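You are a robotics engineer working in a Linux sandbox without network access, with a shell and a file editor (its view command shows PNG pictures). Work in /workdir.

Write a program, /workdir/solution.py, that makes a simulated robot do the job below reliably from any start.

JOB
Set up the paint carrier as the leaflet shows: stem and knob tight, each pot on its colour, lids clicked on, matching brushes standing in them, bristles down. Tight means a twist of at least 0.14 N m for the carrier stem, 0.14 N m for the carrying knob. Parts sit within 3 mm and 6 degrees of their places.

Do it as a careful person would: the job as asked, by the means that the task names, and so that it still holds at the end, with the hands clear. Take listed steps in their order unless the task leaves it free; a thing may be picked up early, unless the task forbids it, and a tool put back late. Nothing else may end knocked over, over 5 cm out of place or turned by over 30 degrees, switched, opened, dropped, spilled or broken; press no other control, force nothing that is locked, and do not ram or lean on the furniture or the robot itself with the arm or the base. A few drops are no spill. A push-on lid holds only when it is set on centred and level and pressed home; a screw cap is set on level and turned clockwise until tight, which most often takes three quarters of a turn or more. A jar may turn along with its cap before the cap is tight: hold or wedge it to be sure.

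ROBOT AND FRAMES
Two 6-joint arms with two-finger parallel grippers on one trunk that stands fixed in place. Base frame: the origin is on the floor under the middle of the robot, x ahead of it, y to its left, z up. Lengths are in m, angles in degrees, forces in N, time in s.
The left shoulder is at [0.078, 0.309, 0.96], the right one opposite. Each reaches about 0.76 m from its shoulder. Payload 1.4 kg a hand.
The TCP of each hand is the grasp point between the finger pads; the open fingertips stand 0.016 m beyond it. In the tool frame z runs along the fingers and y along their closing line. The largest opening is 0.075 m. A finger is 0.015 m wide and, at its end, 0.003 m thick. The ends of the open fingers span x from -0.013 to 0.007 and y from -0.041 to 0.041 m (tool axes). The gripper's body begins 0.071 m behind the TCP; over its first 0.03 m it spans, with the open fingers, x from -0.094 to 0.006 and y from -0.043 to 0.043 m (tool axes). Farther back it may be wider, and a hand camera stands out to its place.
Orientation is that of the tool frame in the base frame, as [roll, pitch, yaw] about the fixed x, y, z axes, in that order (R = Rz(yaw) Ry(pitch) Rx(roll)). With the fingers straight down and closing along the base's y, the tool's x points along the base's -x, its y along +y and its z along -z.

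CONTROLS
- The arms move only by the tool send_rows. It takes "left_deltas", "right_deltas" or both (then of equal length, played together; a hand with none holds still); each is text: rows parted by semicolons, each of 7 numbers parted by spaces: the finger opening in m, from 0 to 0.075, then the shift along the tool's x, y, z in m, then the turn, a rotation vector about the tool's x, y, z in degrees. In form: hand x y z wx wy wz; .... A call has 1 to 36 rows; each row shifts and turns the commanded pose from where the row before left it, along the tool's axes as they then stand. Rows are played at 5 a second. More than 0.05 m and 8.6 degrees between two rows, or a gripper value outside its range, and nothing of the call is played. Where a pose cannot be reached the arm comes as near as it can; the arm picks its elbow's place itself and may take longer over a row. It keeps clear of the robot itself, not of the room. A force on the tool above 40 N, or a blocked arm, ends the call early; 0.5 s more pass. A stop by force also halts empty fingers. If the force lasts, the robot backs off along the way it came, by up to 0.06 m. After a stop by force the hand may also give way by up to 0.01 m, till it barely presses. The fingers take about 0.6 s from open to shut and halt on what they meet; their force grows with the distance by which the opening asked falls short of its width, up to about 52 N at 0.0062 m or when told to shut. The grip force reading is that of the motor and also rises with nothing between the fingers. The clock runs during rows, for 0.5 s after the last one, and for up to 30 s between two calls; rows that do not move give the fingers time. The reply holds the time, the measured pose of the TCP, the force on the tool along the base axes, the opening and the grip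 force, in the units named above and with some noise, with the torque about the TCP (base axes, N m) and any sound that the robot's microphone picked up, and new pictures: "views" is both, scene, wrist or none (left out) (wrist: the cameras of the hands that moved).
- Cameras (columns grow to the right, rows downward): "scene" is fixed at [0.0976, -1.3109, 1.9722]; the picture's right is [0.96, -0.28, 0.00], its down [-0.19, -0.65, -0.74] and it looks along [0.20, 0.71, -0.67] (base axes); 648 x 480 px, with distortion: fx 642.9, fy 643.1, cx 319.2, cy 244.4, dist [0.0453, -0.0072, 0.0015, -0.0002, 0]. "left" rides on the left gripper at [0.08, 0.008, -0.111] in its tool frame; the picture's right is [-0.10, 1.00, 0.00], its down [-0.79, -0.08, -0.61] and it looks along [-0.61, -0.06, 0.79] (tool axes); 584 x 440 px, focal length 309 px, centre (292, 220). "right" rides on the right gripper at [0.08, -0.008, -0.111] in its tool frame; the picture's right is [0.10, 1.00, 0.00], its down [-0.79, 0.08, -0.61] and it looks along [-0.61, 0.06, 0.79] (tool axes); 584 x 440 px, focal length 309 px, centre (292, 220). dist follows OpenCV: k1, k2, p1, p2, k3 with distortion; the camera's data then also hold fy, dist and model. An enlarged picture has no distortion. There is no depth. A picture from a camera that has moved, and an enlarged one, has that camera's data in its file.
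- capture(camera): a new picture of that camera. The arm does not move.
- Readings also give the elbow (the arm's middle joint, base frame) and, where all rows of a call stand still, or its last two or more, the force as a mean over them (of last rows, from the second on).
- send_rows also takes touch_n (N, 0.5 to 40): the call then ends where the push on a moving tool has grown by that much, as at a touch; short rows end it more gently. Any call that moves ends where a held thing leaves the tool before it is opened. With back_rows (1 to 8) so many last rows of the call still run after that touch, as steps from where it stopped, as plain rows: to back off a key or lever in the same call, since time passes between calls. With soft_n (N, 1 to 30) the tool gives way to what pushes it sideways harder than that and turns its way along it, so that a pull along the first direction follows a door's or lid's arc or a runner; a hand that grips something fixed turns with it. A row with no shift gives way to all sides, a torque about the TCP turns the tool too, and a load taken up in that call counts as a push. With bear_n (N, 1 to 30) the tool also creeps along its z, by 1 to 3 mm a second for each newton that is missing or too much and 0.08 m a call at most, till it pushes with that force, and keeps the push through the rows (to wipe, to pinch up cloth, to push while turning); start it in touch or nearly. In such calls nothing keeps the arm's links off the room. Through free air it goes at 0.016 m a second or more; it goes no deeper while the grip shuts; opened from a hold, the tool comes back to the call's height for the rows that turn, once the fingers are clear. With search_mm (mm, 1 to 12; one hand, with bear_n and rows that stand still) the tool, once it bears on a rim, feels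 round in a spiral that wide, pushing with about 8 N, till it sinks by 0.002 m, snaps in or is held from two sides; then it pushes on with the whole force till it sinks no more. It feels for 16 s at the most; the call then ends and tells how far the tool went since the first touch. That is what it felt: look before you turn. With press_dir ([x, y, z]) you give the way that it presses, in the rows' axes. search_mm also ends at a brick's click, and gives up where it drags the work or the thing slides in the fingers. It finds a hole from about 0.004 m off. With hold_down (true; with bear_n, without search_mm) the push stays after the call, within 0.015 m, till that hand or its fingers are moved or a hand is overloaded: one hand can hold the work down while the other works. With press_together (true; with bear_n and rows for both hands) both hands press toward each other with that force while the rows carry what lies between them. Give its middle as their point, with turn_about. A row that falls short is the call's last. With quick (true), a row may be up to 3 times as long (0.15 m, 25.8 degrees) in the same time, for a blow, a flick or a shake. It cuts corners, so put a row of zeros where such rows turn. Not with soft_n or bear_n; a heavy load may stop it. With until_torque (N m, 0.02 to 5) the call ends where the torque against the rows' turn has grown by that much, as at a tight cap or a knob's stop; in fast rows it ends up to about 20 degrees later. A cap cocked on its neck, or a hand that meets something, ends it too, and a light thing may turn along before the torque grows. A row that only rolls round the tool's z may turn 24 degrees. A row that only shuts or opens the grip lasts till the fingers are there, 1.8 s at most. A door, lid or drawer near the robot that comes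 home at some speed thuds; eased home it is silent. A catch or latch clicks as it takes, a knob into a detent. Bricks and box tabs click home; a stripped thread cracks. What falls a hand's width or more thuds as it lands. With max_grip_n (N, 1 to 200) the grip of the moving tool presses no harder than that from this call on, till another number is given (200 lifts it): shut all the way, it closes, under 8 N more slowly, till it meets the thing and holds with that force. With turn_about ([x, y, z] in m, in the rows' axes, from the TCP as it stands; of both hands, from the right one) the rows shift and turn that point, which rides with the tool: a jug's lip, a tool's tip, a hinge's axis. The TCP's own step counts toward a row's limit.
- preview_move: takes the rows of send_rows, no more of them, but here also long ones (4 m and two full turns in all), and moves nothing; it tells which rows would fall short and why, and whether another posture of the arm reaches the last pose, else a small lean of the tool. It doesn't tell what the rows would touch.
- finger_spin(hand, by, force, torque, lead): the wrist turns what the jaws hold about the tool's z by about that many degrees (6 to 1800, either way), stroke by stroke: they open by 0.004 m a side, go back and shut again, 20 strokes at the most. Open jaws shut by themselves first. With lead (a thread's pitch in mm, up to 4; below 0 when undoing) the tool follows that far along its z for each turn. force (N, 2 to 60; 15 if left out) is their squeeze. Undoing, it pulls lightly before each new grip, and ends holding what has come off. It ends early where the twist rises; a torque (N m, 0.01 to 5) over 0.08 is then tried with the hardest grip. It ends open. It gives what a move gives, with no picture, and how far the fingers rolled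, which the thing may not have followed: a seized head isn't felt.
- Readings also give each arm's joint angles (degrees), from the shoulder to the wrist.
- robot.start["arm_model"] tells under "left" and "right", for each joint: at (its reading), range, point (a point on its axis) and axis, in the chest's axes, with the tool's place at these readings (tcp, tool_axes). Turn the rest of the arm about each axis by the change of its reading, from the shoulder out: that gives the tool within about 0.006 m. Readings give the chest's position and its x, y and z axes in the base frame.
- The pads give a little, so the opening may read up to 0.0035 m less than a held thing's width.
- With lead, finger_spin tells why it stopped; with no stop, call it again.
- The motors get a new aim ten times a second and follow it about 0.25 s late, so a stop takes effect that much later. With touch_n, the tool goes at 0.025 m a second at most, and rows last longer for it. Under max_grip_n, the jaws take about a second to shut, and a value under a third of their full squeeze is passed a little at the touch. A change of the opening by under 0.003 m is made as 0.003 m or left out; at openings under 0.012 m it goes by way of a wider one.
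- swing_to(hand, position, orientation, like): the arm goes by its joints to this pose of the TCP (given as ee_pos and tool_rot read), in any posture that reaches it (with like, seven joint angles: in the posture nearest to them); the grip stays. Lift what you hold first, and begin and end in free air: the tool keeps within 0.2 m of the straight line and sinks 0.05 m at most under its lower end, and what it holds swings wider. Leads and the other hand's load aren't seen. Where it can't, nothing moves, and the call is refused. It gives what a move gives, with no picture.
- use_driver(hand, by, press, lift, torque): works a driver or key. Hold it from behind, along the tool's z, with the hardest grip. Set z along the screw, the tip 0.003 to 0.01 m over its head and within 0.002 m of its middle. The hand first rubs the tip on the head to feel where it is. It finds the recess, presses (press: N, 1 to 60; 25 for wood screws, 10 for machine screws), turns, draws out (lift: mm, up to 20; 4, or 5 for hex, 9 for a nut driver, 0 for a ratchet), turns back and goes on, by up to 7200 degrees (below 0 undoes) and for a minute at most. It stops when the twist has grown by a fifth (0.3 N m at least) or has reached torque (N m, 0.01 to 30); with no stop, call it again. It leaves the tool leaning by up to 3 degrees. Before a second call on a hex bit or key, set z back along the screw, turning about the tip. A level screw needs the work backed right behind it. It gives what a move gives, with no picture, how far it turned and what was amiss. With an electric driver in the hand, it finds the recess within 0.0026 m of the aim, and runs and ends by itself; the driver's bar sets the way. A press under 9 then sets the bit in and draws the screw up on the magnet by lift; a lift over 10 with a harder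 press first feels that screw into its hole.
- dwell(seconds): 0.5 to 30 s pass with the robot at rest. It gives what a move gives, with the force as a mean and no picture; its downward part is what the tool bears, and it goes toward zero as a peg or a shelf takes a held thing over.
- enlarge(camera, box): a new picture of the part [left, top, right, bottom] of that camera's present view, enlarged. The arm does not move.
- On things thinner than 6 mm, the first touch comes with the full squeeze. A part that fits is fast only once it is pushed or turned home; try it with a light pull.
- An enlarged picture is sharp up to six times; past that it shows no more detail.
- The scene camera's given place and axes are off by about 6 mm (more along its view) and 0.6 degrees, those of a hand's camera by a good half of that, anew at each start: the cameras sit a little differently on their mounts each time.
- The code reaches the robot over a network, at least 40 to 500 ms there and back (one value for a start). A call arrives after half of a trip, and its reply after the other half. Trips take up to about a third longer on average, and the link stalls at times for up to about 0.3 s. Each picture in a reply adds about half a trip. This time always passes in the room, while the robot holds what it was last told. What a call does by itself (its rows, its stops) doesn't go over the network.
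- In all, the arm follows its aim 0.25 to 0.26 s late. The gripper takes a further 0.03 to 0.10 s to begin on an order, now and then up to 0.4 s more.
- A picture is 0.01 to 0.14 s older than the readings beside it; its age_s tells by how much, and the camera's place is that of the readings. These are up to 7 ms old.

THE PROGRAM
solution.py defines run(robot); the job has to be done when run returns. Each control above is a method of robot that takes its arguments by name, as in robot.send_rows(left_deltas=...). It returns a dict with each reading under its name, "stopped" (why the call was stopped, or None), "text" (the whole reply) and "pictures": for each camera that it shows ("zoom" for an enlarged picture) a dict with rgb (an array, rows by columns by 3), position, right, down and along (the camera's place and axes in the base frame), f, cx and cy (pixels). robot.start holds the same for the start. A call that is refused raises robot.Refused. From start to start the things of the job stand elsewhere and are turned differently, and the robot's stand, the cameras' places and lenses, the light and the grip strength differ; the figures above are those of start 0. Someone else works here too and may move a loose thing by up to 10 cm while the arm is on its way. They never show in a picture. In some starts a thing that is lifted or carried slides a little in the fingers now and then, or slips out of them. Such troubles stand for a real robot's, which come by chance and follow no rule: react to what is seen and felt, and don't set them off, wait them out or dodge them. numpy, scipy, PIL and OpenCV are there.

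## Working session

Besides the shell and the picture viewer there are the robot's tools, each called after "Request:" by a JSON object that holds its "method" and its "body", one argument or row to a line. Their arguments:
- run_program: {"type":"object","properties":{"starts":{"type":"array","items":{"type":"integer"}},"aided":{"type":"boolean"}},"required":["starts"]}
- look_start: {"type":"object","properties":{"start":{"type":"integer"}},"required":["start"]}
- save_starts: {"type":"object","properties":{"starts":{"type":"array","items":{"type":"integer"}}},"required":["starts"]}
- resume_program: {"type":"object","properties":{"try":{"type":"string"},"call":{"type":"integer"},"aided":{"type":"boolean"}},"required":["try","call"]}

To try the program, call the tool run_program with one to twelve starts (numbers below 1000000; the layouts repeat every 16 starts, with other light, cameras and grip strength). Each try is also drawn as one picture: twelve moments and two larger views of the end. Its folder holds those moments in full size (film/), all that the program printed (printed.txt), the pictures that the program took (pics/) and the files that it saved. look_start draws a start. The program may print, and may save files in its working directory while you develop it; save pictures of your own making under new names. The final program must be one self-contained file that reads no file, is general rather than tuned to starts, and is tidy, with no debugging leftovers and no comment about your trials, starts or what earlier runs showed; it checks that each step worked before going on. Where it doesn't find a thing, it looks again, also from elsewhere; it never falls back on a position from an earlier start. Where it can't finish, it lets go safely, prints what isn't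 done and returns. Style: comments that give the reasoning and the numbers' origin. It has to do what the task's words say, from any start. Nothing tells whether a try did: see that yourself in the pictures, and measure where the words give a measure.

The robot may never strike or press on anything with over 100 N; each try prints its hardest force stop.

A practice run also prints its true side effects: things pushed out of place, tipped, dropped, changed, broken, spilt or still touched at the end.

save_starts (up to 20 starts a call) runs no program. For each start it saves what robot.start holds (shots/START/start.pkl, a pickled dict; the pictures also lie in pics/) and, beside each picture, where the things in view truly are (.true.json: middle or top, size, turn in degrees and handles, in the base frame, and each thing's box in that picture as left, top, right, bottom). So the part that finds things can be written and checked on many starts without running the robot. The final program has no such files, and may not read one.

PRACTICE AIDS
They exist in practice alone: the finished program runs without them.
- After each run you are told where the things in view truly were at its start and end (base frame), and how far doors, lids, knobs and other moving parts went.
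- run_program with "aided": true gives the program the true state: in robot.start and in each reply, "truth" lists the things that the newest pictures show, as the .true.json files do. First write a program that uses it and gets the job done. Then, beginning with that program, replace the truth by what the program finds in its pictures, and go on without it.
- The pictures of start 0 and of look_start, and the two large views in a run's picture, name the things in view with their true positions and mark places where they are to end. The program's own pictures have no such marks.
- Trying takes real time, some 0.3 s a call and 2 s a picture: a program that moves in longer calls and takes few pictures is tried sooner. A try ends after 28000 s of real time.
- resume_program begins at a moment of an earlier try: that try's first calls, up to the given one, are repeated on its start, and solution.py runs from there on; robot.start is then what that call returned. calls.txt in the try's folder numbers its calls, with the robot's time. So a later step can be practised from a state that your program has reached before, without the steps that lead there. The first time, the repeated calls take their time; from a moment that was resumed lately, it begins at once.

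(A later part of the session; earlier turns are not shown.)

```bash
cd /workdir; cat dev/src/40_arm.py dev/src/50_paths.py dev/src/60_survey.py dev/src/65_check.py
```

```text
# ======================================================================================
# One arm: its readings, its true pose as the filter has it, its moves and its pictures.
# ======================================================================================

MOST_ROWS = 36
# Paces as (shift, turn) a row; the control allows 0.05 m and 8.6 degrees.
BRISK, STEADY, SLOW = (0.03, 6.5 * DEG), (0.01, 5 * DEG), (0.003, 3 * DEG)
SOFTEST, STIFFEST = 1000.0, 5000.0      # N/m: how the push grows as the command goes on past a touch
# Radians per N m.  The wrist joints give about 0.1; less is taken, so as never to overdo it.
WRIST_GIVE = np.array([0, 0, 0, 0.07, 0.07, 0.07])


class Setback(Exception):
    """A step did not work out; the message says what was seen or felt."""


class GripLost(Setback):
    """The robot reports that what the fingers held has left them."""


class Arm:
    def __init__(self, robot, side, world):
        self.robot, self.side, self.sign, self.world = robot, side, SIDES[side], world
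        self.holding, self.latest, self.heard = None, None, ""
        self.load_doubt = 0.0           # how far the held part may have slid since it was last seen
        self.slack = np.zeros(6)        # side of the gear play that each joint rests on, -1 to 1
        self.take_readings(robot.start)
        self.aim = self.read            # the commanded joint angles
        self.grip = WIDE_OPEN           # the commanded opening
        shot = robot.start["pictures"][side]
        self.focal = shot["f"]
        self.nominal_mount = inverse(forward(self.sign, self.read)) @ camera_pose(shot)

    def take_readings(self, reply):
        pose = shift(reply[self.side + "_ee_pos"])
        pose[:3, :3] = Rotation.from_euler("xyz", reply[self.side + "_tool_rot"], degrees=True).as_matrix()
        self.read = joints_for(self.sign, pose)
        self.weight = weight_torques(self.sign, self.read)
        self.opening = reply[self.side + "_opening"]
        self.force = np.array(reply.get(self.side + "_mean force", reply[self.side + "_contact_force"]))
        self.torque = np.array(reply[self.side + "_torque"])

    # ---- from readings to the truth; errors may be a stack of the filter's unknowns -------

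    def joint_errors(self, errors):
        out = errors[..., ZERO] + errors[..., PLAY] * (PLAY_BY_WEIGHT * np.tanh(self.weight / 0.1)
                                                       - PLAY_BY_TRAVEL * self.slack)
        out[..., 1:5] += errors[..., SAG] * self.weight[1:5]
        return out

    def foot(self, errors):
        """Carries the base frame of this arm's readings into the world."""
        at = shoulder(self.sign)
        return nudge(shift(at - USUAL_TABLE_HEIGHT * UP), errors[..., FOOT]) @ shift(-at)

    def pose_at(self, joints, errors=None):
        """The tool's true pose when the joints read like this."""
        errors = self.world.errors[self.side] if errors is None else errors
        pose = self.foot(errors) @ forward(self.sign, joints + self.joint_errors(errors))
        return pose @ nudge(np.eye(4), errors[..., LEFTOVER])

    def joints_at(self, pose):
        """What the joints read when the tool truly is at this pose."""
        errors = self.world.errors[self.side]
        own = inverse(self.foot(errors)) @ pose @ inverse(nudge(np.eye(4), errors[LEFTOVER]))
        return joints_for(self.sign, own) - self.joint_errors(errors)

    def tool(self):
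        return self.pose_at(self.read)

    def mount(self, errors=None):
        errors = self.world.errors[self.side] if errors is None else errors
        return nudge(self.nominal_mount, errors[..., MOUNT])

    def camera(self, errors=None):
        return self.pose_at(self.read, errors) @ self.mount(errors)

    def load_pose(self):
        return self.camera() @ self.holding.pose

    def hold(self):
        """The tool's pose in the frame of the part that it holds."""
        return inverse(self.mount() @ self.holding.pose)

    def links(self, joints):
        centres, radii = link_balls(self.sign, joints)
        return apply(self.foot(self.world.errors[self.side]), centres), radii

    def body(self, frame=np.eye(4)):
        """The whole arm as a rough solid, for the other arm to keep away from."""
        centres, radii = self.links(self.read)
        hand = apply(self.tool(), np.array([[-0.01, 0, -0.02], [-0.045, 0, -0.09], [0.05, 0, -0.12]]))
        return Balls(apply(inverse(frame), np.r_[centres, hand]), np.r_[radii, 0.06, 0.08, 0.06] + 0.01)

    # ---- moves -----------------------------------------------------------------------

    def play(self, path=(), rest=0, **options):
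        """Command these joint angles, one a row, then rest for some rows.  Gives the reply."""
        path = [self.aim, *path]
        path += path[-1:] * rest
        for first in range(0, len(path) - 1, MOST_ROWS):
            reply = self.send(np.array(path[first:first + MOST_ROWS + 1]), options)
            if reply["stopped"]:
                break
        return reply

    def send(self, path, options):
        poses = forward(self.sign, path)
        steps = difference(inverse(poses[:-1]) @ poses[1:], np.eye(4))
        rows = "; ".join(" ".join(f"{value:.6f}" for value in (self.grip, *step[3:], *step[:3] / DEG))
                         for step in steps)
        before = self.read
        try:
            reply = self.robot.send_rows(**{self.side + "_deltas": rows}, **options)
        except self.robot.Refused as refusal:
            raise Setback(f"a move was refused: {refusal}") from None
        self.heard += str(reply.get("heard", ""))
        for arm in self.world.arms:
            arm.take_readings(reply)
        for step in np.diff(path, axis=0) + (self.read - before - path[-1] + path[0]) / len(steps):
            self.slack = np.clip(self.slack + step / PLAY_BY_TRAVEL.max(), -1, 1)
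        self.aim = path[-1]
        fell_short = any("out of reach" in key for key in reply)
        if fell_short or reply["stopped"] or "search_mm" in options:
            self.aim = self.read
        elif "bear_n" in options:
            # The robot has crept down by itself; the push tells how deep the command now lies.
            sunk = poses[-1, 2, 3] - forward(self.sign, self.read)[2, 3] + 2 * self.force[2] / (SOFTEST + STIFFEST)
            self.aim = joints_for(self.sign, raised(poses[-1], -sunk))
        if fell_short:
            raise Setback(f"the {self.side} arm could not reach a pose")
        if "left the tool" in str(reply["stopped"]):
            raise GripLost(f"the {self.side} fingers lost their hold")
        if reply["stopped"] and "search_mm" not in options:
            raise Setback(f"a move was stopped: {reply['stopped']}")
        return reply

    def follow(self, path, pace, rest=0, **options):
        """Command a dense path of joint angles at a pace, with a gentle start and end."""
        steps = difference(forward(self.sign, path[1:]), forward(self.sign, path[:-1]))
        effort = np.max([length(steps[:, 3:]) / pace[0], length(steps[:, :3]) / pace[1],
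                         np.abs(np.diff(path, axis=0)).max(axis=1) / (1.5 * pace[1])], axis=0)
        along = np.r_[0, np.cumsum(effort + 1e-9)]
        count = np.arange(int(np.ceil(min(along[-1] + 2, 3 * along[-1]))))
        stations = np.cumsum(np.minimum(np.minimum(count, count[::-1]) + 1, 3))
        stations = stations * along[-1] / stations[-1]
        rows = np.column_stack([np.interp(stations, along, column) for column in path.T])
        return self.play(rows, rest, **options)

    def glide(self, goal, pace=STEADY, rest=0, **options):
        """Take the command to a pose on a straight line."""
        start = self.pose_at(self.aim)
        path = self.joints_at(nudge(start, np.linspace(0, 1, 12)[:, None] * difference(goal, start)))
        if joint_room(path).min() < min(joint_room(self.aim), 0) - 0.1 * DEG:
            raise Setback(f"a straight move lies outside the {self.side} arm's range")
        return self.follow(path, pace, rest, **options)

    def correct(self, goal, pace=STEADY, rest=0, **options):
        """Move the command by what the tool still lacks to a pose, which takes out the trailing."""
        return self.glide(nudge(self.pose_at(self.aim), difference(goal, self.tool())), pace, rest, **options)

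    def settle(self, goal, within):
        """Correct till the tool is this near to a pose sideways, and twice that in height.
        The soft joints overshoot a small step, so each step is 0.6 of what is lacking."""
        for _ in range(6):
            lack = difference(goal, self.tool())
            if max(length(lack[3:5]), abs(lack[5]) / 2) < within and length(lack[:3]) < 1 * DEG:
                break
            if length(lack[3:]) > 0.005 or length(lack[:3]) > 3 * DEG:
                self.correct(goal, rest=1)
            else:
                self.play([self.joints_at(nudge(self.pose_at(self.aim), 0.6 * lack))], rest=2)

    def set_fingers(self, opening, **options):
        self.grip = float(np.clip(opening, 0, WIDE_OPEN))
        self.play(rest=1, **options)

    # ---- pictures --------------------------------------------------------------------

    def pictures(self, close_up=None):
        """A picture, and an enlarged one of the part of it that shows the points close_up."""
        shots = [self.robot.capture(camera=self.side)["pictures"][self.side]]
        self.read = joints_for(self.sign, camera_pose(shots[0]) @ inverse(self.nominal_mount))
        settings = white_level(shots[0]["rgb"]), inverse(self.mount()), self.opening
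        whole = Picture(shots[0], *settings)
        if close_up is not None:
            pixels = whole.project(apply(inverse(self.camera()), close_up))
            size = np.array(whole.label.shape[::-1])
            low, high = np.clip([pixels.min(axis=0) - 14, pixels.max(axis=0) + 14], 0, size).astype(int)
            if 0.05 < ((high - low) / size).min() and ((high - low) / size).max() < 0.7:
                reply = self.robot.enlarge(camera=self.side, box=[*low.tolist(), *high.tolist()])
                return [whole, Picture(reply["pictures"]["zoom"], *settings)]
        return [whole]

    def look(self, close_up=None):
        """Take pictures and learn from them.  Gives the parts that they confirm."""
        self.latest = self.pictures(close_up)
        return self.world.observe(self, self.latest)


def camera_pose(shot):
    pose = shift(shot["position"])
    pose[:3, :3] = Rotation.from_matrix(np.c_[shot["right"], shot["down"], shot["along"]]).as_matrix()
    return pose


# ======================================================================================
# Ways through the room.
# ======================================================================================

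SAFE_GAP = 0.02         # in travel the tool trails its command and cuts corners by up to 0.01 m
JOINT_SPARE = 4 * DEG   # kept free at each joint's end, for corrections
NEARLY_SHUT = 0.015     # the fingers hide least of the picture like this
RELAXED = np.array([5, 95, 60]) * DEG   # joints 2 to 4 with the hand high and away from the shoulder


class Obstacles:
    """All that one arm has to keep clear of, as things stand."""

    def __init__(self, arm, without=()):
        self.arm = arm
        self.solids = arm.world.solids(without) + arm.world.fixtures
        self.solids += [other.body() for other in arm.world.arms if other is not arm and other not in without]

    def gaps(self, joints, opening, loaded=False):
        """For each row of joint angles: the least gap to anything, and apart from that, the
        gap between the ground and the fingertips or their load."""
        arm = self.arm
        balls = hand_balls(arm.sign, opening)
        if loaded and arm.holding is not None:
            balls = np.r_[balls, arm.holding.balls(arm.mount() @ arm.holding.pose)]
        hand = apply(arm.pose_at(joints), balls[:, :3])
        links, link_radii = arm.links(joints)
        centres, radii = np.concatenate([hand, links], axis=1), np.r_[balls[:, 3], link_radii]
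        ground, tips = centres[..., 2] - radii - arm.world.ground.height(centres), radii < 0.004
        gaps = [solid.distance(centres) - radii for solid in self.solids] + [ground[:, ~tips]]
        # The robot stops a hand that comes near its own shoulder or the mast between the arms.
        gaps += [length((hand - shoulder(arm.sign))[..., :2]) - balls[:, 3] - 0.06, hand[..., 0] - 0.06]
        return np.min([gap.min(axis=1) for gap in gaps], axis=0), ground[:, tips].min(axis=1)


def ladder(arm, joints):
    """Postures that rise from this one by a centimetre each, drawn in where the reach ends."""
    pose = arm.pose_at(joints)
    inward = unit((shoulder(arm.sign) - place_of(pose)) * [1, 1, 0])
    rungs, drawn = [joints], 0.0
    while len(rungs) < 21 and drawn < 0.01 * len(rungs):
        rung = arm.joints_at(shift(0.01 * len(rungs) * UP + drawn * inward) @ pose)
        if joint_room(rung) > min(JOINT_SPARE, joint_room(joints)) - 0.5 * DEG:
            rungs.append(rung)
        else:
            drawn += 0.002
    return np.array(rungs)


def route(arm, goal, opening):
    """A dense path to these joint angles: straight up, across in joint space, straight down.
    The lowest clear one is taken; where there is none, the crossing bows toward a relaxed arm."""
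    obstacles = Obstacles(arm)
    ladders = [ladder(arm, arm.aim), ladder(arm, goal)]
    rung_gaps = [np.minimum(*obstacles.gaps(rungs, opening, loaded=True)) for rungs in ladders]
    best, best_lack = None, np.inf
    choices = itertools.product(*([n for n in (0, 2, 4, 7, 10, 13, 16, 20) if n < len(rungs) - 1]
                                  + [len(rungs) - 1] for rungs in ladders))
    for bow, (up, down) in itertools.product((0.0, 0.4, 0.8), sorted(choices, key=length)):
        ends = np.array([ladders[0][up], ladders[1][down]])
        detour = bow * np.r_[0, RELAXED - ends.mean(axis=0)[1:4], 0, 0]
        share = np.linspace(0, 1, 2 + int(np.max(np.ptp(ends, axis=0) + 3 * np.abs(detour)) / (2 * DEG)))
        across = ends[0] + np.outer(share, ends[1] - ends[0]) + np.outer(np.sin(np.pi * share), detour)
        # Close to its ends, a way cannot be clearer than they are.
        spots = place_of(arm.pose_at(across))
        lack, wanted = 0.0, SAFE_GAP
        for gaps, count, spot in zip(rung_gaps, (up, down), spots[[0, -1]]):
            lack = max(lack, min(0.7 * gaps[0] - 0.001, gaps[0], SAFE_GAP) - gaps[:count + 1].min())
            wanted = np.minimum(wanted, max(0.8 * gaps[0], 0.004) + 0.25 * length(spots - spot))
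        gaps = np.minimum(*obstacles.gaps(across, opening, loaded=True))
        lack = max(lack, np.max(wanted - gaps))
        if lack < best_lack and lack < SAFE_GAP / 2 and gaps.min() > 0.002:
            best, best_lack = np.r_[ladders[0][:up], across, ladders[1][:down][::-1]], lack
            if lack <= 0:
                break
    return best


def rise(arm, height):
    rungs = ladder(arm, arm.aim)[:1 + max(round(height / 0.01), 0)]
    if len(rungs) > 1:
        arm.follow(rungs, STEADY)


def travel(arm, goal, opening=NEARLY_SHUT):
    """Go to a tool pose through free air.  Empty fingers first rise gently from whatever stands
    between them, and go to the opening on the way."""
    if arm.holding is None:
        gaps = [Obstacles(arm).gaps(ladder(arm, arm.aim), width)[0] for width in (arm.opening, opening, 0.0)]
        rise(arm, 0.01 * np.argmax(np.min(gaps, axis=0) > 0.008))
        arm.grip = opening
    joints = arm.joints_at(goal)
    path = route(arm, joints, max(arm.opening, arm.grip)) if joint_room(joints) > 0 else None
    if path is None:
        raise Setback(f"no clear way for the {arm.side} arm")
    arm.follow(path, BRISK)


def rest_pose(arm):
    """Beside its own shoulder and 0.25 m over the table: clear of the work and the other arm."""
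    return tool_pose([0.24, 0.50 * arm.sign, 0.25], 45 * DEG * arm.sign, 10 * DEG)


def park(arm):
    if length(place_of(arm.tool()) - place_of(rest_pose(arm))) > 0.05:
        travel(arm, rest_pose(arm))


def take_over(arm):
    """Only one arm at a time is out over the table."""
    for other in arm.world.arms:
        if other is not arm:
            park(other)


def viewpoints(arm, spot, lowest):
    """Tool poses that show a spot in the free upper part of the picture, the most natural
    first.  The fingertips stay higher than lowest."""
    grid = np.array(list(itertools.product((0.24, 0.3, 0.37, 0.45), range(-75, 76, 25),
                                           range(-30, 46, 15), (-25, 0, 25))))
    distance, (yaw, lean, roll) = grid[:, 0], grid[:, 1:].T * DEG
    sight = unit(np.array([-0.33, 0.0, 0.94]))
    poses = (shift(spot) @ turn("z", heading(spot - shoulder(arm.sign)) + yaw) @ turn("x", roll)
             @ turn("y", np.pi - lean) @ shift(-distance[:, None] * sight - place_of(arm.mount())))
    order = np.argsort(4 * np.abs(distance - 0.3) + np.abs(yaw) + np.abs(lean) + 2 * np.abs(roll))
    poses = poses[order][joint_room(arm.joints_at(poses[order])) > 2 * JOINT_SPARE]
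    if len(poses) == 0:
        return poses
    things, ground = Obstacles(arm).gaps(arm.joints_at(poses), NEARLY_SHUT, loaded=True)
    return poses[(things > 1.5 * SAFE_GAP) & (ground > lowest)]


# ======================================================================================
# Finding things.
# ======================================================================================

OVER_THE_KIT = 0.14     # no loose part is taller than the stem, 0.10 m
# Spots whose views cover all of the table that the left arm can reach; the right arm's mirror them.
SWEEP = np.array([[0.42, 0.0, 0], [0.27, 0.0, 0], [0.27, 0.25, 0], [0.27, 0.5, 0], [0.42, 0.55, 0],
                  [0.44, 0.27, 0], [0.62, 0.45, 0], [0.64, 0.2, 0], [0.56, -0.04, 0]])
# The kit is laid out on both sides of the base; spots for the left side, from the base.
BESIDE_BASE = np.array([[-0.08, 0.22, 0], [-0.08, 0.40, 0], [0.05, 0.42, 0], [0.05, 0.22, 0],
                        [0.19, 0.24, 0], [0.20, 0.42, 0]])


def look_at(arm, spot, attempt=0, lowest=OVER_THE_KIT):
    """Look at a spot from above; each further attempt is from another side.  Gives the parts seen."""
    take_over(arm)
    poses = viewpoints(arm, spot, lowest)
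    if len(poses) == 0:
        return []
    travel(arm, poses[spread_out(arm.joints_at(poses), attempt + 1)[-1]])
    return arm.look()


def spread_out(joints, count):
    """Indices of postures that differ as much as they can, beginning with the first."""
    chosen = [0]
    while len(chosen) < count:
        chosen.append(int(np.argmax(cdist(joints, joints[chosen]).min(axis=1))))
    return chosen


def nearest_arm(world, spot):
    return min(world.arms, key=lambda arm: length((spot - shoulder(arm.sign))[:2]))


def search(world, part):
    """Look for a part where it was last seen, round about there, then all over the table."""
    views = []
    if part.pose is not None:
        spot = part.middle(part.pose) * [1, 1, 0]
        views += [(nearest_arm(world, spot), spot, attempt) for attempt in range(3)]
        views += [(nearest_arm(world, spot), spot + offset, 0) for offset in circle(0.12, 0, 4)]
    views += [(arm, spot, attempt) for attempt in range(2) for arm in world.arms
              for spot in SWEEP * [1, arm.sign, 1]]
    if not any(part in look_at(*view) for view in views):
        raise Setback(f"the {part} is nowhere to be seen")


def calibrate(arm):
    """Look at the base with very different wrist postures, which sorts out the joints' errors."""
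    base = arm.world.base
    spots = list(SWEEP * [1, arm.sign, 1]) if base.pose is None else [place_of(base.pose)]
    if not any(base in look_at(arm, spot, attempt) for attempt in range(3) for spot in spots):
        raise Setback(f"the {arm.side} camera does not find the carrier's base")
    spot = base.middle(base.pose)
    poses = viewpoints(arm, spot, OVER_THE_KIT)
    # The leaflet stands behind the base and is not mapped yet.
    poses = poses[place_of(poses)[:, 0] < spot[0] + 0.02]
    waiting = list(poses[spread_out(arm.joints_at(poses), 7)[1:]]) if len(poses) else []
    while waiting:
        waiting.sort(key=lambda pose: -length(arm.joints_at(pose) - arm.read))
        travel(arm, waiting.pop())
        arm.look()


def leaflet_views(arm):
    """Three pictures across the base, from places 0.08 m apart."""
    views, centre = [], place_of(arm.world.base.pose)
    for aside, height in ((0.14, 0.22), (0.20, 0.27), (0.26, 0.22)):
        spot = np.array([centre[0] - 0.04, centre[1] + aside * arm.sign, height])
        pose = tool_pose(spot, heading(centre + [0.3, 0, 0] - spot), 50 * DEG)
        if joint_room(arm.joints_at(pose)) > JOINT_SPARE and route(arm, arm.joints_at(pose), 0) is not None:
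            travel(arm, pose)
            arm.look()
            views.append((arm.latest[0], arm.camera()))
    return views


def survey(world):
    """Calibrate both arms, then map the leaflet, the parts, the trays and the brush rests."""
    views = []
    for arm in world.arms:
        calibrate(arm)
        views += leaflet_views(arm)
    points = printed_points(views)
    behind = points - place_of(world.base.pose)
    leaflet = sheet_through(points[(behind[:, 0] > 0.05) & (length(behind) < 0.6) & (points[:, 2] > 0.012)])
    world.fixtures += [leaflet] if leaflet else []

    world.sought = world.parts
    for arm in reversed(world.arms):
        for spot in place_of(world.base.pose) + BESIDE_BASE * [1, arm.sign, 1]:
            look_at(arm, spot)
            world.ground.add(arm.latest[0], arm.camera(), world.solids() + world.fixtures)
    for part in world.parts:
        if part.state == "lost":
            search(world, part)
    found = [part for part in world.parts if part.state == "loose"]
    world.ground.finish(np.vstack([part.skin(part.pose) for part in found]))
    for part in found:
        world.ground_part(part)
    for brush in world.brushes:
        if brush in found and brush.middle(brush.pose)[2] > TRAY_FLOOR + brush.radius + 0.003:
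            along = shift(place_of(brush.pose) * [1, 1, 0]) @ turn("z", heading(brush.pose[:3, 2]))
            world.fixtures += [Box(along @ shift([station, 0, 0]), REST_SIZE) for station in REST_STATIONS]
    world.surveyed = True


def gauge(arm, part):
    """Measure a fitted part against the base in the arm's latest picture.  True if it is seen at
    its seat, within the 3 mm and 6 degrees of the job once it has been made fast."""
    world, camera = arm.world, arm.camera()
    guess = inverse(camera) @ world.pose_of(part)
    outline = world.outline(arm, [(part, np.eye(4))])
    points, _, _, shown = outline.points(arm.latest[0], guess)
    if len(points) < 20 or shown < 0.2:
        return False
    # Its mate holds each part on the axis; only a brush has room to lean.
    spread = level_spread(0.7 * MM, 3 * MM, 1 * DEG, (3 if part.kind == "brush" else 0.7) * DEG)
    match = outline.fit(arm.latest, guess, into_axes(camera, spread))
    if match is None or match.support < 0.55:
        trace("gauge", str(part), "unseen", match and match.support)
        return False
    found = inverse(world.base.pose) @ camera @ match.pose
    height = found[2, 3] - part.seat()[2, 3]
    trace("gauge", str(part), (place_of(found) - place_of(part.seat())) / MM, "%.1f" % (tilt_of(found) / DEG), "%.2f" % match.support)
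    rest = 0.0 if part.fast else HANDLING[part.kind].rest
    if not (-0.003 < height < rest + 0.003 and tilt_of(found) < 6 * DEG):
        return False
    part.pose = found if part.kind == "brush" else raised(part.seat(), np.clip(height, 0, rest))
    return True


def confirm(world, parts, arm=None):
    """Make sure that these fitted parts are at their seats: in the latest picture of the arm, if
    one is given, else from several sides.  A part that is not counts as lost."""
    doubtful = [part for part in parts if arm is None or not gauge(arm, part)]
    for attempt, viewer in itertools.product(range(3), world.arms):
        if doubtful and world.base in look_at(viewer, world.base.middle(world.base.pose) + 0.04 * UP, attempt):
            doubtful = [part for part in doubtful if not gauge(viewer, part)]
    for part in doubtful:
        part.state, part.pose, part.fast = "lost", world.pose_of(part), False
    if doubtful:
        raise Setback("not seen in place: " + ", ".join(map(str, doubtful)))
```

```bash
cd /workdir; cat dev/src/70_grips.py dev/src/80_skills.py dev/src/85_screw.py dev/src/90_plan.py
```

```text
# ======================================================================================
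# Choosing grips.  The closing line always crosses the part's axis at a right angle, so a
# grip is a lean and a height, and the hand may stand at any angle round the axis.
# ======================================================================================

class Handling:
    """How one kind of part is handled, in degrees, mm and N.

    grips: groups of (leans of the tool against the axis, heights of the pinch over the foot,
    tool z of the pinch, extra cost).  gap: left on each side by the open fingers.
    squeeze: grip force.  entry: how far over its seat the part first meets its mate.
    rest: how far over its seat it stays till it is screwed or pressed home."""

    def __init__(self, grips, gap, squeeze, entry, rest):
        lean, height, depth, self.costs = np.array([
            (lean * DEG, height * MM, depth * MM, cost)
            for leans, heights, depth, cost in grips for lean in leans for height in heights]).T
        self.grips = tool_pose(np.outer(height, UP), 0.0, lean) @ shift(-np.outer(depth, UP))
        self.gap, self.squeeze, self.entry, self.rest = gap * MM, squeeze, entry * MM, rest * MM


# An upright tool reaches only about 0.5 m, so grips lean forward.  A grip that leans by about 60
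# degrees serves a lying part as well as a standing one: that stands up the brushes, and fallen parts.
HANDLING = {
    "stem": Handling([((10, 20, 30, 40, 50), (70,), 4, 0), ((-75, -60, -10, 60, 75), (66,), 8, 2)],
                     gap=8, squeeze=35, entry=14, rest=4),
    "knob": Handling([((0, 10, 20, 30, 40), (16,), 6, 0), ((-25, -12, 50, 60), (16,), 6, 1)],
                     gap=8, squeeze=35, entry=14, rest=7),
    "pot": Handling([((15, 25, 35, 45), (38,), 4, 0), ((-15, 0, 55, 62), (38,), 4, 0.5),
                     ((-75, -60, -45), (36,), 4, 2)], gap=7, squeeze=45, entry=16, rest=0),
    "lid": Handling([((0, 10, 20, 30, 40), (11,), 10, 0), ((-25, -12, 50), (11,), 10, 1)],
                    gap=6, squeeze=45, entry=13, rest=1.6),
    "brush": Handling([((-46, -54, -62), (84, 126), 10, 0), ((-75, -60, -45, 45, 60, 75), (90, 120), 14, 3)],
                      gap=7, squeeze=25, entry=50, rest=0),
}
ROUND_THE_AXIS = turn("z", np.arange(0, 360, 10) * DEG)


def opening_for(part):
    return 2 * (part.radius + HANDLING[part.kind].gap)


def awkwardness(arm, obstacles, poses, opening, headroom):
    """A cost for working at each of these tool poses: near 0 for a relaxed arm with room
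    round the hand, infinite where the hand does not fit or cannot rise by headroom."""
    joints = arm.joints_at(poses)
    room = np.minimum(joint_room(joints), joint_room(arm.joints_at(raised(poses, headroom))))
    cost, within = np.full(room.shape, np.inf), room > JOINT_SPARE
    if within.any():
        things, ground = obstacles.gaps(joints[within], opening)
        terms = [np.maximum(0.014 - things, 0) / 0.004, np.maximum(0.002 - ground, 0) / 0.001,
                 np.maximum(16 * DEG - room[within], 0) / (8 * DEG),
                 (joints[within, 4] - np.pi / 2) / (60 * DEG), joints[within, 5] / (120 * DEG)]
        cost[within] = np.where((things > 0.002) & (ground > -0.001), np.sum(np.square(terms), axis=0), np.inf)
    return cost


def blind_share(arm, part, pose, tools):
    """The share of the part that stem and knob hide from the camera, for each tool pose."""
    world = arm.world
    if part in (world.stem, world.knob):
        return 0.0
    posts = [post.solids(world.seat_of(post))[0] for post in (world.stem, world.knob)]
    eyes = place_of(tools @ arm.mount()).reshape(-1, 3)
    hidden = [np.any([post.hides(point, eyes) for post in posts], axis=0) for point in part.skin(pose)[::5]]
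    return np.mean(hidden, axis=0).reshape(tools.shape[:-2])


def slant(tool):
    """The wrist joints are some forty times softer than the others, so the hand pushes along the
    line through them.  Gives that line's level part, as seen from the origin of the outer frame."""
    return unit(apply(tool, -WRIST_TO_TCP[None] - WRIST_LINK / 2 * UP)[..., 0, :]) * [1, 1, 0]


class Options:
    """For each grip, the best way for an arm to hold a part at a pose: its cost and tool pose.
    At its seat the part also has to be in view and, unless it is a brush, be pushed straight."""

    def __init__(self, arm, part, pose, grips=None, at_seat=False):
        grips = HANDLING[part.kind].grips if grips is None else grips
        entry = HANDLING[part.kind].entry if at_seat else 0.01
        poses = pose @ ROUND_THE_AXIS @ grips[:, None]
        self.round = awkwardness(arm, Obstacles(arm, [part] + arm.world.arms), poses, opening_for(part), entry + HOVER)
        if at_seat:
            self.round += np.square(blind_share(arm, part, raised(pose, entry), raised(poses, entry)) / 0.25)
            self.round += np.square(length(slant(grips[:, None])) / 0.3) * (part.kind != "brush")
        self.cost, self.tool = self.round.min(axis=1), poses[np.arange(len(grips)), self.round.argmin(axis=1)]


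def best_tool_pose(arm, part, pose, grip, at_seat=False):
    options = Options(arm, part, pose, grip[None], at_seat)
    if not np.isfinite(options.cost[0]):
        raise Setback(f"the {arm.side} hand has no room or reach for this grip on the {part}")
    return options.tool[0]


def free_places(world, part):
    """Poses, 0.04 m apart, in which the part can be put down on level ground clear of all else."""
    ground = world.ground
    spots = ground.points.reshape(*ground.SHAPE, 3)[::8, ::8].reshape(-1, 3).copy()
    spots[:, 2] = ground.height(spots)
    room = part.height / 2 if part.kind == "brush" else part.radius
    spots = spots[ground.even[ground.cell(spots)] > room + 0.005]
    for solid in world.solids([part]) + world.fixtures:
        spots = spots[solid.distance(spots + 0.01 * UP) > room + 0.02]
    if part.kind != "brush":
        return shift(spots)
    # The fingertips reach past a brush, so it is let go a little over the ground.
    return shift(spots + 2 * part.radius * UP) @ turn("y", -np.pi / 2) @ shift(-part.height / 2 * UP)


# ======================================================================================
# Handling one part.
# ======================================================================================

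HOVER = 0.02    # the hand stops this far short of a goal for a last look


def downward(arm):
    return (arm.tool()[:3, :3].T @ -UP).round(4).tolist()


def close_in(arm, part, goal):
    """Bring the open fingers round a part, which may be moved meanwhile.  goal() gives the
    tool's pose for the place where the part is believed to be."""
    world = arm.world
    landmark = world.base if part.state == "fitted" else part
    take_over(arm)
    for _ in range(3):
        tool, expected = goal(), world.pose_of(part)
        # The fingertips reach up to 0.018 m below the TCP.
        clear = part.skin(expected)[:, 2].max() + 0.018 + HOVER - tool[2, 3]
        rungs = ladder(arm, arm.joints_at(tool))[:1 + round(clear / 0.01)]
        travel(arm, arm.pose_at(rungs[-1]), opening_for(part))
        if landmark not in arm.look(part.skin(expected) if part is landmark else None):
            landmark.misses += 1
            raise Setback(f"the {landmark} is not seen where it was")
        if length(part.skin(world.pose_of(part)) - part.skin(expected)).max() < 0.008:
            break
    local = inverse(expected) @ tool
    arm.correct(raised(world.pose_of(part) @ local, 0.004))
    if landmark not in arm.look() and landmark.misses:
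        raise Setback(f"the {part} is not seen between the fingers")
    if length(place_of(world.pose_of(part) @ local) - place_of(arm.tool())) > 0.015:
        raise Setback(f"the {part} is not between the fingers")
    arm.settle(world.pose_of(part) @ local, 0.001)


def squeeze(arm, part, force):
    """Shut the fingers and check that they meet the part.  The pads give by up to 0.0035 m."""
    arm.set_fingers(0, max_grip_n=force)
    if not -0.0045 < arm.opening - 2 * part.radius < 0.003:
        raise Setback(f"the fingers shut to {arm.opening:.4f} m, which is not the {part}'s width")


def pick_up(arm, part, grip):
    """Grip a loose part, lift it and see how it lies in the fingers."""
    arm.world.ground_part(part)
    close_in(arm, part, lambda: best_tool_pose(arm, part, part.pose, grip))
    squeeze(arm, part, HANDLING[part.kind].squeeze)
    # The two flat pads centre the part and square it up.
    local = inverse(arm.tool()) @ part.pose
    local = aligned(local, unit(local[:3, 2] * [1, 0, 1]))
    local[1, 3] = 0.0
    arm.holding, part.state, part.pose = part, "held", inverse(arm.mount()) @ local
    arm.load_doubt = 1.5 * MM
    rise(arm, HOVER)
    look_at_load(arm)
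    trace("held", difference(arm.mount() @ part.pose, local) / np.repeat([DEG, MM], 3), arm.opening)


def look_at_load(arm):
    """Look, and make sure that the part is still in the hand.  Gives the parts seen."""
    for _ in range(2):
        seen = arm.look(arm.holding.skin(arm.load_pose()))
        if arm.holding in seen:
            return seen
    raise Setback(f"the {arm.holding} is not seen in the fingers")


def over(arm, seat, height):
    """The nearest tool pose that holds the part in line with the seat, this high over it."""
    load = aligned(arm.load_pose(), seat[:3, 2])
    load[:3, 3] = place_of(seat) + height * UP
    return load @ arm.hold()


def offset_from(arm, seat):
    """How the held part's foot lies from the seat, and the angle between their axes."""
    relative = inverse(seat) @ arm.load_pose()
    return seat[:3, :3] @ place_of(relative), tilt_of(relative)


def carry_over(arm):
    """Bring the held part over its seat, following the base if that has been moved."""
    world, part = arm.world, arm.holding
    for _ in range(4):
        take_over(arm)
        tool = best_tool_pose(arm, part, world.seat_of(part), arm.hold(), at_seat=True)
        travel(arm, raised(tool, HANDLING[part.kind].entry + HOVER))
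        if world.base not in look_at_load(arm):
            search(world, world.base)
        elif length(offset_from(arm, world.seat_of(part))[0][:2]) < 0.015:
            return
    raise Setback(f"the {part} does not get over its place")


def line_up(arm, aside):
    """Bring the held part just over the mouth of its seat, or this far beside that.  Part and base
    are measured in the same picture, so the arm's and the camera's errors drop out."""
    world, part = arm.world, arm.holding
    # A mouth leaves about 0.5 mm round its part, and its chamfer 1 mm more.
    for tolerance in np.array([0.9, 1.0, 1.2, 1.5, 2.0]) * MM:
        arm.settle(over(arm, shift(aside) @ world.seat_of(part), HANDLING[part.kind].entry + 0.006), 0.7 * MM)
        seen = look_at_load(arm)
        offset, tilt = offset_from(arm, shift(aside) @ world.seat_of(part))
        trace("line_up", offset / MM, "%.1f" % (tilt / DEG))
        if world.base not in seen or length(offset[:2]) > 0.015:
            carry_over(arm)
        elif length(offset[:2]) < tolerance and tilt < 2 * DEG * tolerance / MM:
            return shift(aside) @ world.seat_of(part)
    raise Setback(f"the {part} does not come to rest over its place")


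def lower(arm, seat, mouth, floor):
    """Take the held part down through a mouth to a floor (heights over the seat).  True, and no
    farther, once it bears on something: the push has grown by twice what the joints' friction feigns.
    Round the mouth the steps are short, since a hard push on the rim swivels a part in the fingers."""
    free = arm.force[2]
    for _ in range(12):
        offset = offset_from(arm, seat)[0]
        if offset[2] < floor + 0.5 * MM:
            break
        step = -UP * (0.0025 if offset[2] > mouth - 0.005 else max(offset[2] - floor, 0.0015))
        if offset[2] > mouth:
            step[:2] = -0.6 * offset[:2]
        arm.glide(shift(step) @ arm.pose_at(arm.aim), SLOW, rest=2)
        trace("lower", offset_from(arm, seat)[0] / MM, arm.force, free)
        if arm.force[2] - free > 4:
            arm.load_doubt = 1 * MM
            return True
    return False


def let_go(arm):
    part, pose = arm.holding, arm.load_pose()
    arm.set_fingers(opening_for(part))
    arm.holding = None
    arm.world.put(part, pose, level_spread(0.004, 0.002, 5 * DEG, 2 * DEG))


def set_in(arm):
    """Put the held part into its seat and let go of it.  Where it lands on the rim, it is lifted
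    and tried a little to one side: the wrist is too soft to drag it along."""
    world, part = arm.world, arm.holding
    handling = HANDLING[part.kind]
    carry_over(arm)
    # A slanted push slides down the chamfer on the wrist's side and jams on the other.
    bias = 0.002 * slant(shift(-place_of(arm.load_pose())) @ arm.tool()) * (part.kind != "brush")
    # The picture is least sure of depth, so the first tries are along the line of sight.
    ring = apply(turn("z", heading(place_of(arm.camera() - arm.load_pose()))), circle(0.0016, 0, 6))[[0, 3, 1, 5, 2, 4]]
    for aside in bias + np.vstack([np.zeros(3), ring, 2 * ring[:2]]):
        seat, arm.heard = line_up(arm, aside), ""
        lower(arm, seat, handling.entry, handling.rest)
        look_at_load(arm)
        height = offset_from(arm, world.seat_of(part))[0][2]
        trace("in", offset_from(arm, world.seat_of(part))[0] / MM)
        if height < (handling.entry + handling.rest) / 2:
            break
        arm.glide(raised(arm.pose_at(arm.aim), handling.entry + 0.009 - height), SLOW)
    else:
        raise Setback(f"the {part} stays {height:.4f} m over its seat")
    if part.kind == "lid":
        push(arm, 26)
    let_go(arm)
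    part.state, part.pose = "fitted", raised(part.seat(), handling.rest)
    part.fast = handling.rest == 0 or part.kind == "lid" and "snap" in arm.heard
    arm.look()
    confirm(world, [part], arm)


def push(arm, force):
    """From a touch or nearly, press down step by step till a click or this force, and ease off.
    The wrist is wound up against the push as it grows, which keeps it upright."""
    start, free, depth = arm.pose_at(arm.aim), min(arm.force[2], 2.0), 0.0
    at, axes, tool = joint_axes(arm.sign, arm.read)
    wind_up = np.sum(axes * np.cross(place_of(tool) - at, -UP), axis=1) * WRIST_GIVE
    path = [arm.aim]
    while "snap" not in arm.heard and arm.force[2] - free < force and depth < 0.005 + force / SOFTEST:
        depth += np.clip((force + free - arm.force[2]) / STIFFEST, 0.001, 0.002)
        path.append(arm.joints_at(raised(start, -depth)) + wind_up * max(arm.force[2] - free, 0))
        arm.follow(np.array(path[-2:]), STEADY, rest=2)
        trace("push", force, "%.1f" % (depth / MM), arm.force, (place_of(arm.tool() - start)) / MM, (arm.aim - arm.read)[3:] / DEG, arm.heard)
    arm.follow(np.array([arm.aim, arm.joints_at(raised(start, arm.tool()[2, 3] - start[2, 3]))]), STEADY)


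def press_home(world, lid):
    """Press a lid that sits on its pot till it clicks, with both fingertips in its funnel."""
    # The lowest corner of a leaning fingertip is to lie on the lid's middle line, 2.5 mm under its rim.
    leans = np.arange(10, 51, 10) * DEG
    touches = tool_pose((lid.height - 0.0025) * UP, 0.0, leans) @ shift([-FINGER_BACK, 0, -FINGER[0, 0]])
    costs = np.array([Options(arm, lid, world.pose_of(lid), touches, True).cost for arm in world.arms])
    arm, touch = (things[i] for things, i in zip((world.arms, touches), np.unravel_index(costs.argmin(), costs.shape)))
    take_over(arm)
    local = inverse(world.pose_of(lid)) @ best_tool_pose(arm, lid, world.pose_of(lid), touch, at_seat=True)
    travel(arm, raised(world.pose_of(lid) @ local, HOVER), 0.032)
    if world.base not in arm.look():
        raise Setback("the base is not seen under the hand")
    arm.settle(raised(world.pose_of(lid) @ local, 0.004), 0.001)
    arm.heard = ""
    arm.correct(world.pose_of(lid) @ local, SLOW)
    # A click takes up to about 25 N, and the robot stops a move at 40 N.
    push(arm, 32)
    lid.fast = "snap" in arm.heard
    rise(arm, HOVER)
    arm.look()
    confirm(world, [lid], arm)
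    if not lid.fast:
        raise Setback("a lid does not click")


def put_down(arm, pose=None):
    """Put the held part down on the table, by default at a free place nearby."""
    part = arm.holding
    if pose is None:
        places = free_places(arm.world, part)
        costs = [Options(arm, part, place, arm.hold()[None]).cost[0]
                 + 10 * length(place_of(place) - place_of(arm.load_pose())) for place in places]
        if not np.isfinite(costs).any():
            raise Setback(f"there is no free place for the {part}")
        pose = places[np.argmin(costs)]
    take_over(arm)
    travel(arm, raised(best_tool_pose(arm, part, pose, arm.hold()), HOVER))
    arm.look(part.skin(arm.load_pose()))
    arm.settle(over(arm, pose, 0.006), 0.002)
    lower(arm, pose, 0.0, -0.006)
    let_go(arm)
    rise(arm, HOVER)
    if part not in arm.look():
        part.misses += 1


# ======================================================================================
# Turning about the carrier's axis.  finger_spin needs an upright tool, which seldom reaches
# the base, so the whole arm swings a leaning hand round the axis, stroke by stroke.
# ======================================================================================

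# The pads slip on a part at about 0.7 x squeeze x radius.  This much of squeeze x radius lets
# them slip at three times the twist that the job asks for, so a thread cannot be forced.
CLUTCH = 0.6
# The 0.14 N m of the job, and 0.05 for the scatter of the reading from stroke to stroke.
TIGHT = 0.19
PITCH = 1.1 * MM
# Enough to wind up the soft arm; on longer strokes, slipping pads creep off a tight part.
TRIAL = 40 * DEG


class Swing:
    """The widest clockwise stroke that either arm can make with a hold on the stem or the
    knob: arm, grip, the yaw at which it begins, and its angle."""

    def __init__(self, world, part):
        self.world, self.part, self.turned, best = world, part, None, -np.inf
        handling = HANDLING[part.kind]
        for arm in world.arms:
            for grip, extra, costs in zip(handling.grips, handling.costs, Options(arm, part, self.axis(), at_seat=True).round):
                for first in range(len(costs)):
                    run = costs[first - np.arange(17)]
                    count = np.argmin(np.r_[run < 8, False])
                    if count > 1 and count - run[:count].mean() - extra > best:
                        best = count - run[:count].mean() - extra
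                        self.arm, self.grip = arm, grip
                        self.first, self.angle = first * 10 * DEG, (count - 1) * 10 * DEG
        if not np.isfinite(best):
            raise Setback(f"neither arm can turn the {part}")

    def axis(self):
        return shift(place_of(self.world.pose_of(self.part)))

    def tool(self, turned=0.0):
        return self.axis() @ turn("z", self.first - turned) @ self.grip

    def wind_back(self, angle):
        """Take the open hand to this angle before the stroke's end, and look where the base is now."""
        arm, goal = self.arm, max(self.angle - angle, 0.0)
        if self.turned is None:
            close_in(arm, self.part, lambda: self.tool(goal))
        else:
            arm.follow(np.r_[[arm.aim], arm.joints_at(self.tool(np.linspace(self.turned, goal, 20)))], BRISK)
            if self.world.base not in arm.look() or length(place_of(self.tool(goal)) - place_of(arm.tool())) > 0.015:
                raise Setback("the base is not seen where it was")
            arm.settle(self.tool(goal), 0.0015)
        self.turned = goal

    def stroke(self, pace, **options):
        """Turn the command clockwise to the stroke's end, keeping whatever it leads the tool by."""
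        command = self.arm.pose_at(self.arm.aim)
        axis = shift(place_of(command) + place_of(self.axis()) - place_of(self.tool(self.turned)))
        poses = axis @ turn("z", np.linspace(0, self.turned - self.angle, 20)) @ inverse(axis) @ command
        self.turned = self.angle
        self.arm.follow(self.arm.joints_at(poses), pace, **options)

    def let_go(self):
        self.arm.set_fingers(opening_for(self.part))

    def twist(self, angle):
        """One stroke of screwing.  Gives the twist at its end; infinite if the pads have lost
        their hold on the way, which they do on a part that has stopped turning."""
        self.wind_back(angle)
        squeeze(self.arm, self.part, CLUTCH / self.part.radius)
        try:
            # A light push starts the thread, follows it down, and keeps the base from turning along.
            self.stroke(BRISK if angle > TRIAL else STEADY, bear_n=5, press_dir=downward(self.arm))
            twist = self.arm.torque[2]
        except GripLost:
            twist, self.turned = np.inf, None
        trace("stroke %.0f" % (heading(self.world.base.pose[:3, 0]) / DEG), self.arm.force, twist, (place_of(self.arm.tool()) - place_of(self.tool(self.angle))) / MM)
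        self.let_go()
        if twist > TIGHT:
            self.world.loosen(self.world.base, 0.002, 10 * DEG)
        return twist


def screw_down(world, part):
    """Turn the stem or the knob till it is down on its seat and a second, short stroke also finds
    it tight.  The twist is always read in the same posture, so the joints' friction is the same
    each time, and a stroke with open fingers shows how much it is."""
    swing = Swing(world, part)
    swing.wind_back(TRIAL)
    swing.stroke(STEADY)
    tight = TIGHT + swing.arm.torque[2]
    trace("swing", swing.arm.side, swing.angle / DEG, 180 - tilt_of(swing.grip) / DEG, tight)
    strokes = int(2 * np.pi * (HANDLING[part.kind].rest / PITCH + 3) / swing.angle)
    if not any(swing.twist(swing.angle) > tight and swing.twist(TRIAL) > tight for _ in range(strokes)):
        raise Setback(f"the {part} does not come tight")
    part.fast, part.pose = True, part.seat()
    swing.arm.look()
    confirm(world, [part], swing.arm)


def turn_carrier(world, angle):
    """Ease the carrier off the table by its knob and turn it, to bring wells within reach.
    It only ever turns clockwise, so any drag on the table tightens the threads."""
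    swing = Swing(world, world.knob)
    arm, count = swing.arm, int(np.ceil(angle / swing.angle))
    for _ in range(count):
        swing.wind_back(angle / count)
        squeeze(arm, world.knob, 40)
        # The carrier's 5 N sag the arm by about 3 mm.
        arm.glide(raised(arm.pose_at(arm.aim), 0.006), SLOW)
        before = arm.tool()
        swing.stroke(STEADY)
        arm.glide(raised(arm.pose_at(arm.aim), -0.007), SLOW)
        swing.let_go()
        world.base.pose = world.base.pose @ turn("z", difference(arm.tool(), before)[2])
        world.loosen(world.base, 0.004, 4 * DEG)
        if world.base not in arm.look():
            raise Setback("the base is not seen as it was turned")


# ======================================================================================
# Deciding what to do next.  Costs are in the units of awkwardness().
# ======================================================================================

# Each extra handling is another chance of a slip, so it has to save this much awkwardness.
TURN_COST, RELAY_COST = 3.0, 5.0
Move = collections.namedtuple("Move", "cost part arm grip well turn relay", defaults=(None, 0.0, None))


def costs_at(world, part, pose, at_seat=False):
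    """The cost of holding the part at a pose, by arm and by grip."""
    return np.array([Options(arm, part, pose, at_seat=at_seat).cost + HANDLING[part.kind].costs / 2
                     for arm in world.arms])


def seat_costs(world, part, wells, angle):
    """The cost of setting such a part in, by well, arm and grip, with the carrier turned by angle."""
    before = world.base.pose
    world.base.pose = before @ turn("z", -angle)
    costs = [costs_at(world, part, world.base.pose @ part.seat(well), at_seat=True) for well in wells]
    world.base.pose = before
    return np.array(costs) + (TURN_COST + angle / np.pi if angle else 0.0)


def cheapest(world, part, costs, **details):
    arm, grip = np.unravel_index(costs.argmin(), costs.shape)
    return Move(costs.min(), part, world.arms[arm], HANDLING[part.kind].grips[grip], **details)


def next_move(world, parts):
    """The next move toward fitting these parts, which are of one kind: straight into a seat if
    that is easy, else after a turn of the carrier, or by way of a free place on the table."""
    sample = parts[0]
    taken = [part.well for part in world.fitted() if part.kind == sample.kind]
    wells = [None] if sample in (world.stem, world.knob) else [well for well in PAINTS if well not in taken]
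    # Far wells come first, while nothing stands in front of them.
    wells.sort(key=lambda well: -(world.base.pose @ sample.seat(well))[0, 3])
    picks = np.array([costs_at(world, part, part.pose) for part in parts])
    mismatch = np.array([[np.inf if part.colour in PAINTS and part.colour != well else 0.0 for part in parts]
                         for well in wells])
    moves, all_seats = [], []
    for angle in np.arange(0, 360 if world.knob.fast else 1, 20) * DEG:
        all_seats.append(seat_costs(world, sample, wells, angle))
        costs = all_seats[-1][:, None] + picks + mismatch[..., None, None]
        # Any lid goes on any pot: share them out so that each arm keeps enough for its own side.
        for well, part in zip(*linear_sum_assignment(np.minimum(costs.min(axis=(2, 3)), 100))):
            moves.append(cheapest(world, parts[part], costs[well, part], well=wells[well], turn=angle))
            if angle == 0 and moves[-1].cost < picks[part].min() + TURN_COST:
                return moves[-1]
    seats = np.min(all_seats, axis=0)
    if min(move.cost for move in moves) > picks[0].min() + RELAY_COST:
        seats = (seats + mismatch[:, 0, None, None]).min(axis=0)
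        for place in free_places(world, sample):
            there = costs_at(world, sample, place)
            moves.append(cheapest(world, sample, picks[0] + there + (there + seats).min() + RELAY_COST, relay=place))
    best = min(moves, key=lambda move: move.cost)
    if not np.isfinite(best.cost):
        for part in parts:
            part.misses += 1
        raise Setback(f"no grip takes the {sample} from where it lies to its place")
    return best


def advance(world):
    """Do the next thing that the leaflet asks for."""
    if not world.surveyed:
        return survey(world)
    if world.base.state == "lost" or world.base.misses:
        search(world, world.base)
    for arm in world.arms:
        if arm.holding is not None:
            return set_in(arm)
    for step in ([world.stem], [world.knob], world.pots, world.lids, world.brushes):
        for part in step:
            if part.state == "fitted" and not part.fast:
                return (press_home if part.kind == "lid" else screw_down)(world, part)
        waiting = [part for part in step if part.state != "fitted"]
        if waiting:
            break
    else:
        confirm(world, world.fitted())
        world.inspected = True
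        return
    for part in waiting:
        if part.state == "lost" or part.misses > 1:
            return search(world, part)
    move = next_move(world, waiting)
    trace("MOVE", "%.1f" % move.cost, str(move.part), move.arm.side, move.well, "lean", round(np.arctan2(move.grip[0, 2], -move.grip[2, 2]) / DEG), "turn", move.turn / DEG, None if move.relay is None else place_of(move.relay))
    if move.turn:
        turn_carrier(world, move.turn)
    elif move.relay is not None:
        pick_up(move.arm, move.part, move.grip)
        put_down(move.arm, move.relay)
    else:
        move.part.well = move.well
        pick_up(move.arm, move.part, move.grip)
        set_in(move.arm)


def free_hand(arm):
    """After a setback: put down what the hand still has, or note its loss, and get clear."""
    part = arm.holding
    if arm.grip == 0:
        arm.play(rest=5)
    if part is not None and arm.opening < min(2 * part.radius, part.height) / 2:
        arm.world.lose(arm)
    if arm.holding is not None:
        rise(arm, 0.06)
        put_down(arm)
    elif arm.grip == 0:
        arm.set_fingers(arm.opening + 0.014)
    rise(arm, OVER_THE_KIT - arm.tool()[2, 3])


def attempt(action, argument):
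    """False if the action ends in a setback."""
    try:
        action(argument)
    except Setback as setback:
        print(f"Setback: {setback}")
        trace("SETBACK", setback)
        return False
    return True


def work(world):
    """A part takes four steps at the most, so the job is given up after twelve without a gain."""
    most_done, idle = 0, 0
    while not world.inspected and idle < 12:
        if not attempt(advance, world):
            for arm in world.arms:
                attempt(free_hand, arm)
        done = sum(part.fast for part in world.parts)
        most_done, idle = max(done, most_done), 0 if done > most_done else idle + 1
    for arm in world.arms:
        attempt(park, arm)
    undone = [str(part) for part in world.parts if part is not world.base and not part.fast]
    print("The carrier is set up." if world.inspected else "Not done: " + (", ".join(undone) or "the last check"))


def run(robot):
    world = World()
    world.arms = [Arm(robot, side, world) for side in ("right", "left")]
    work(world)
```

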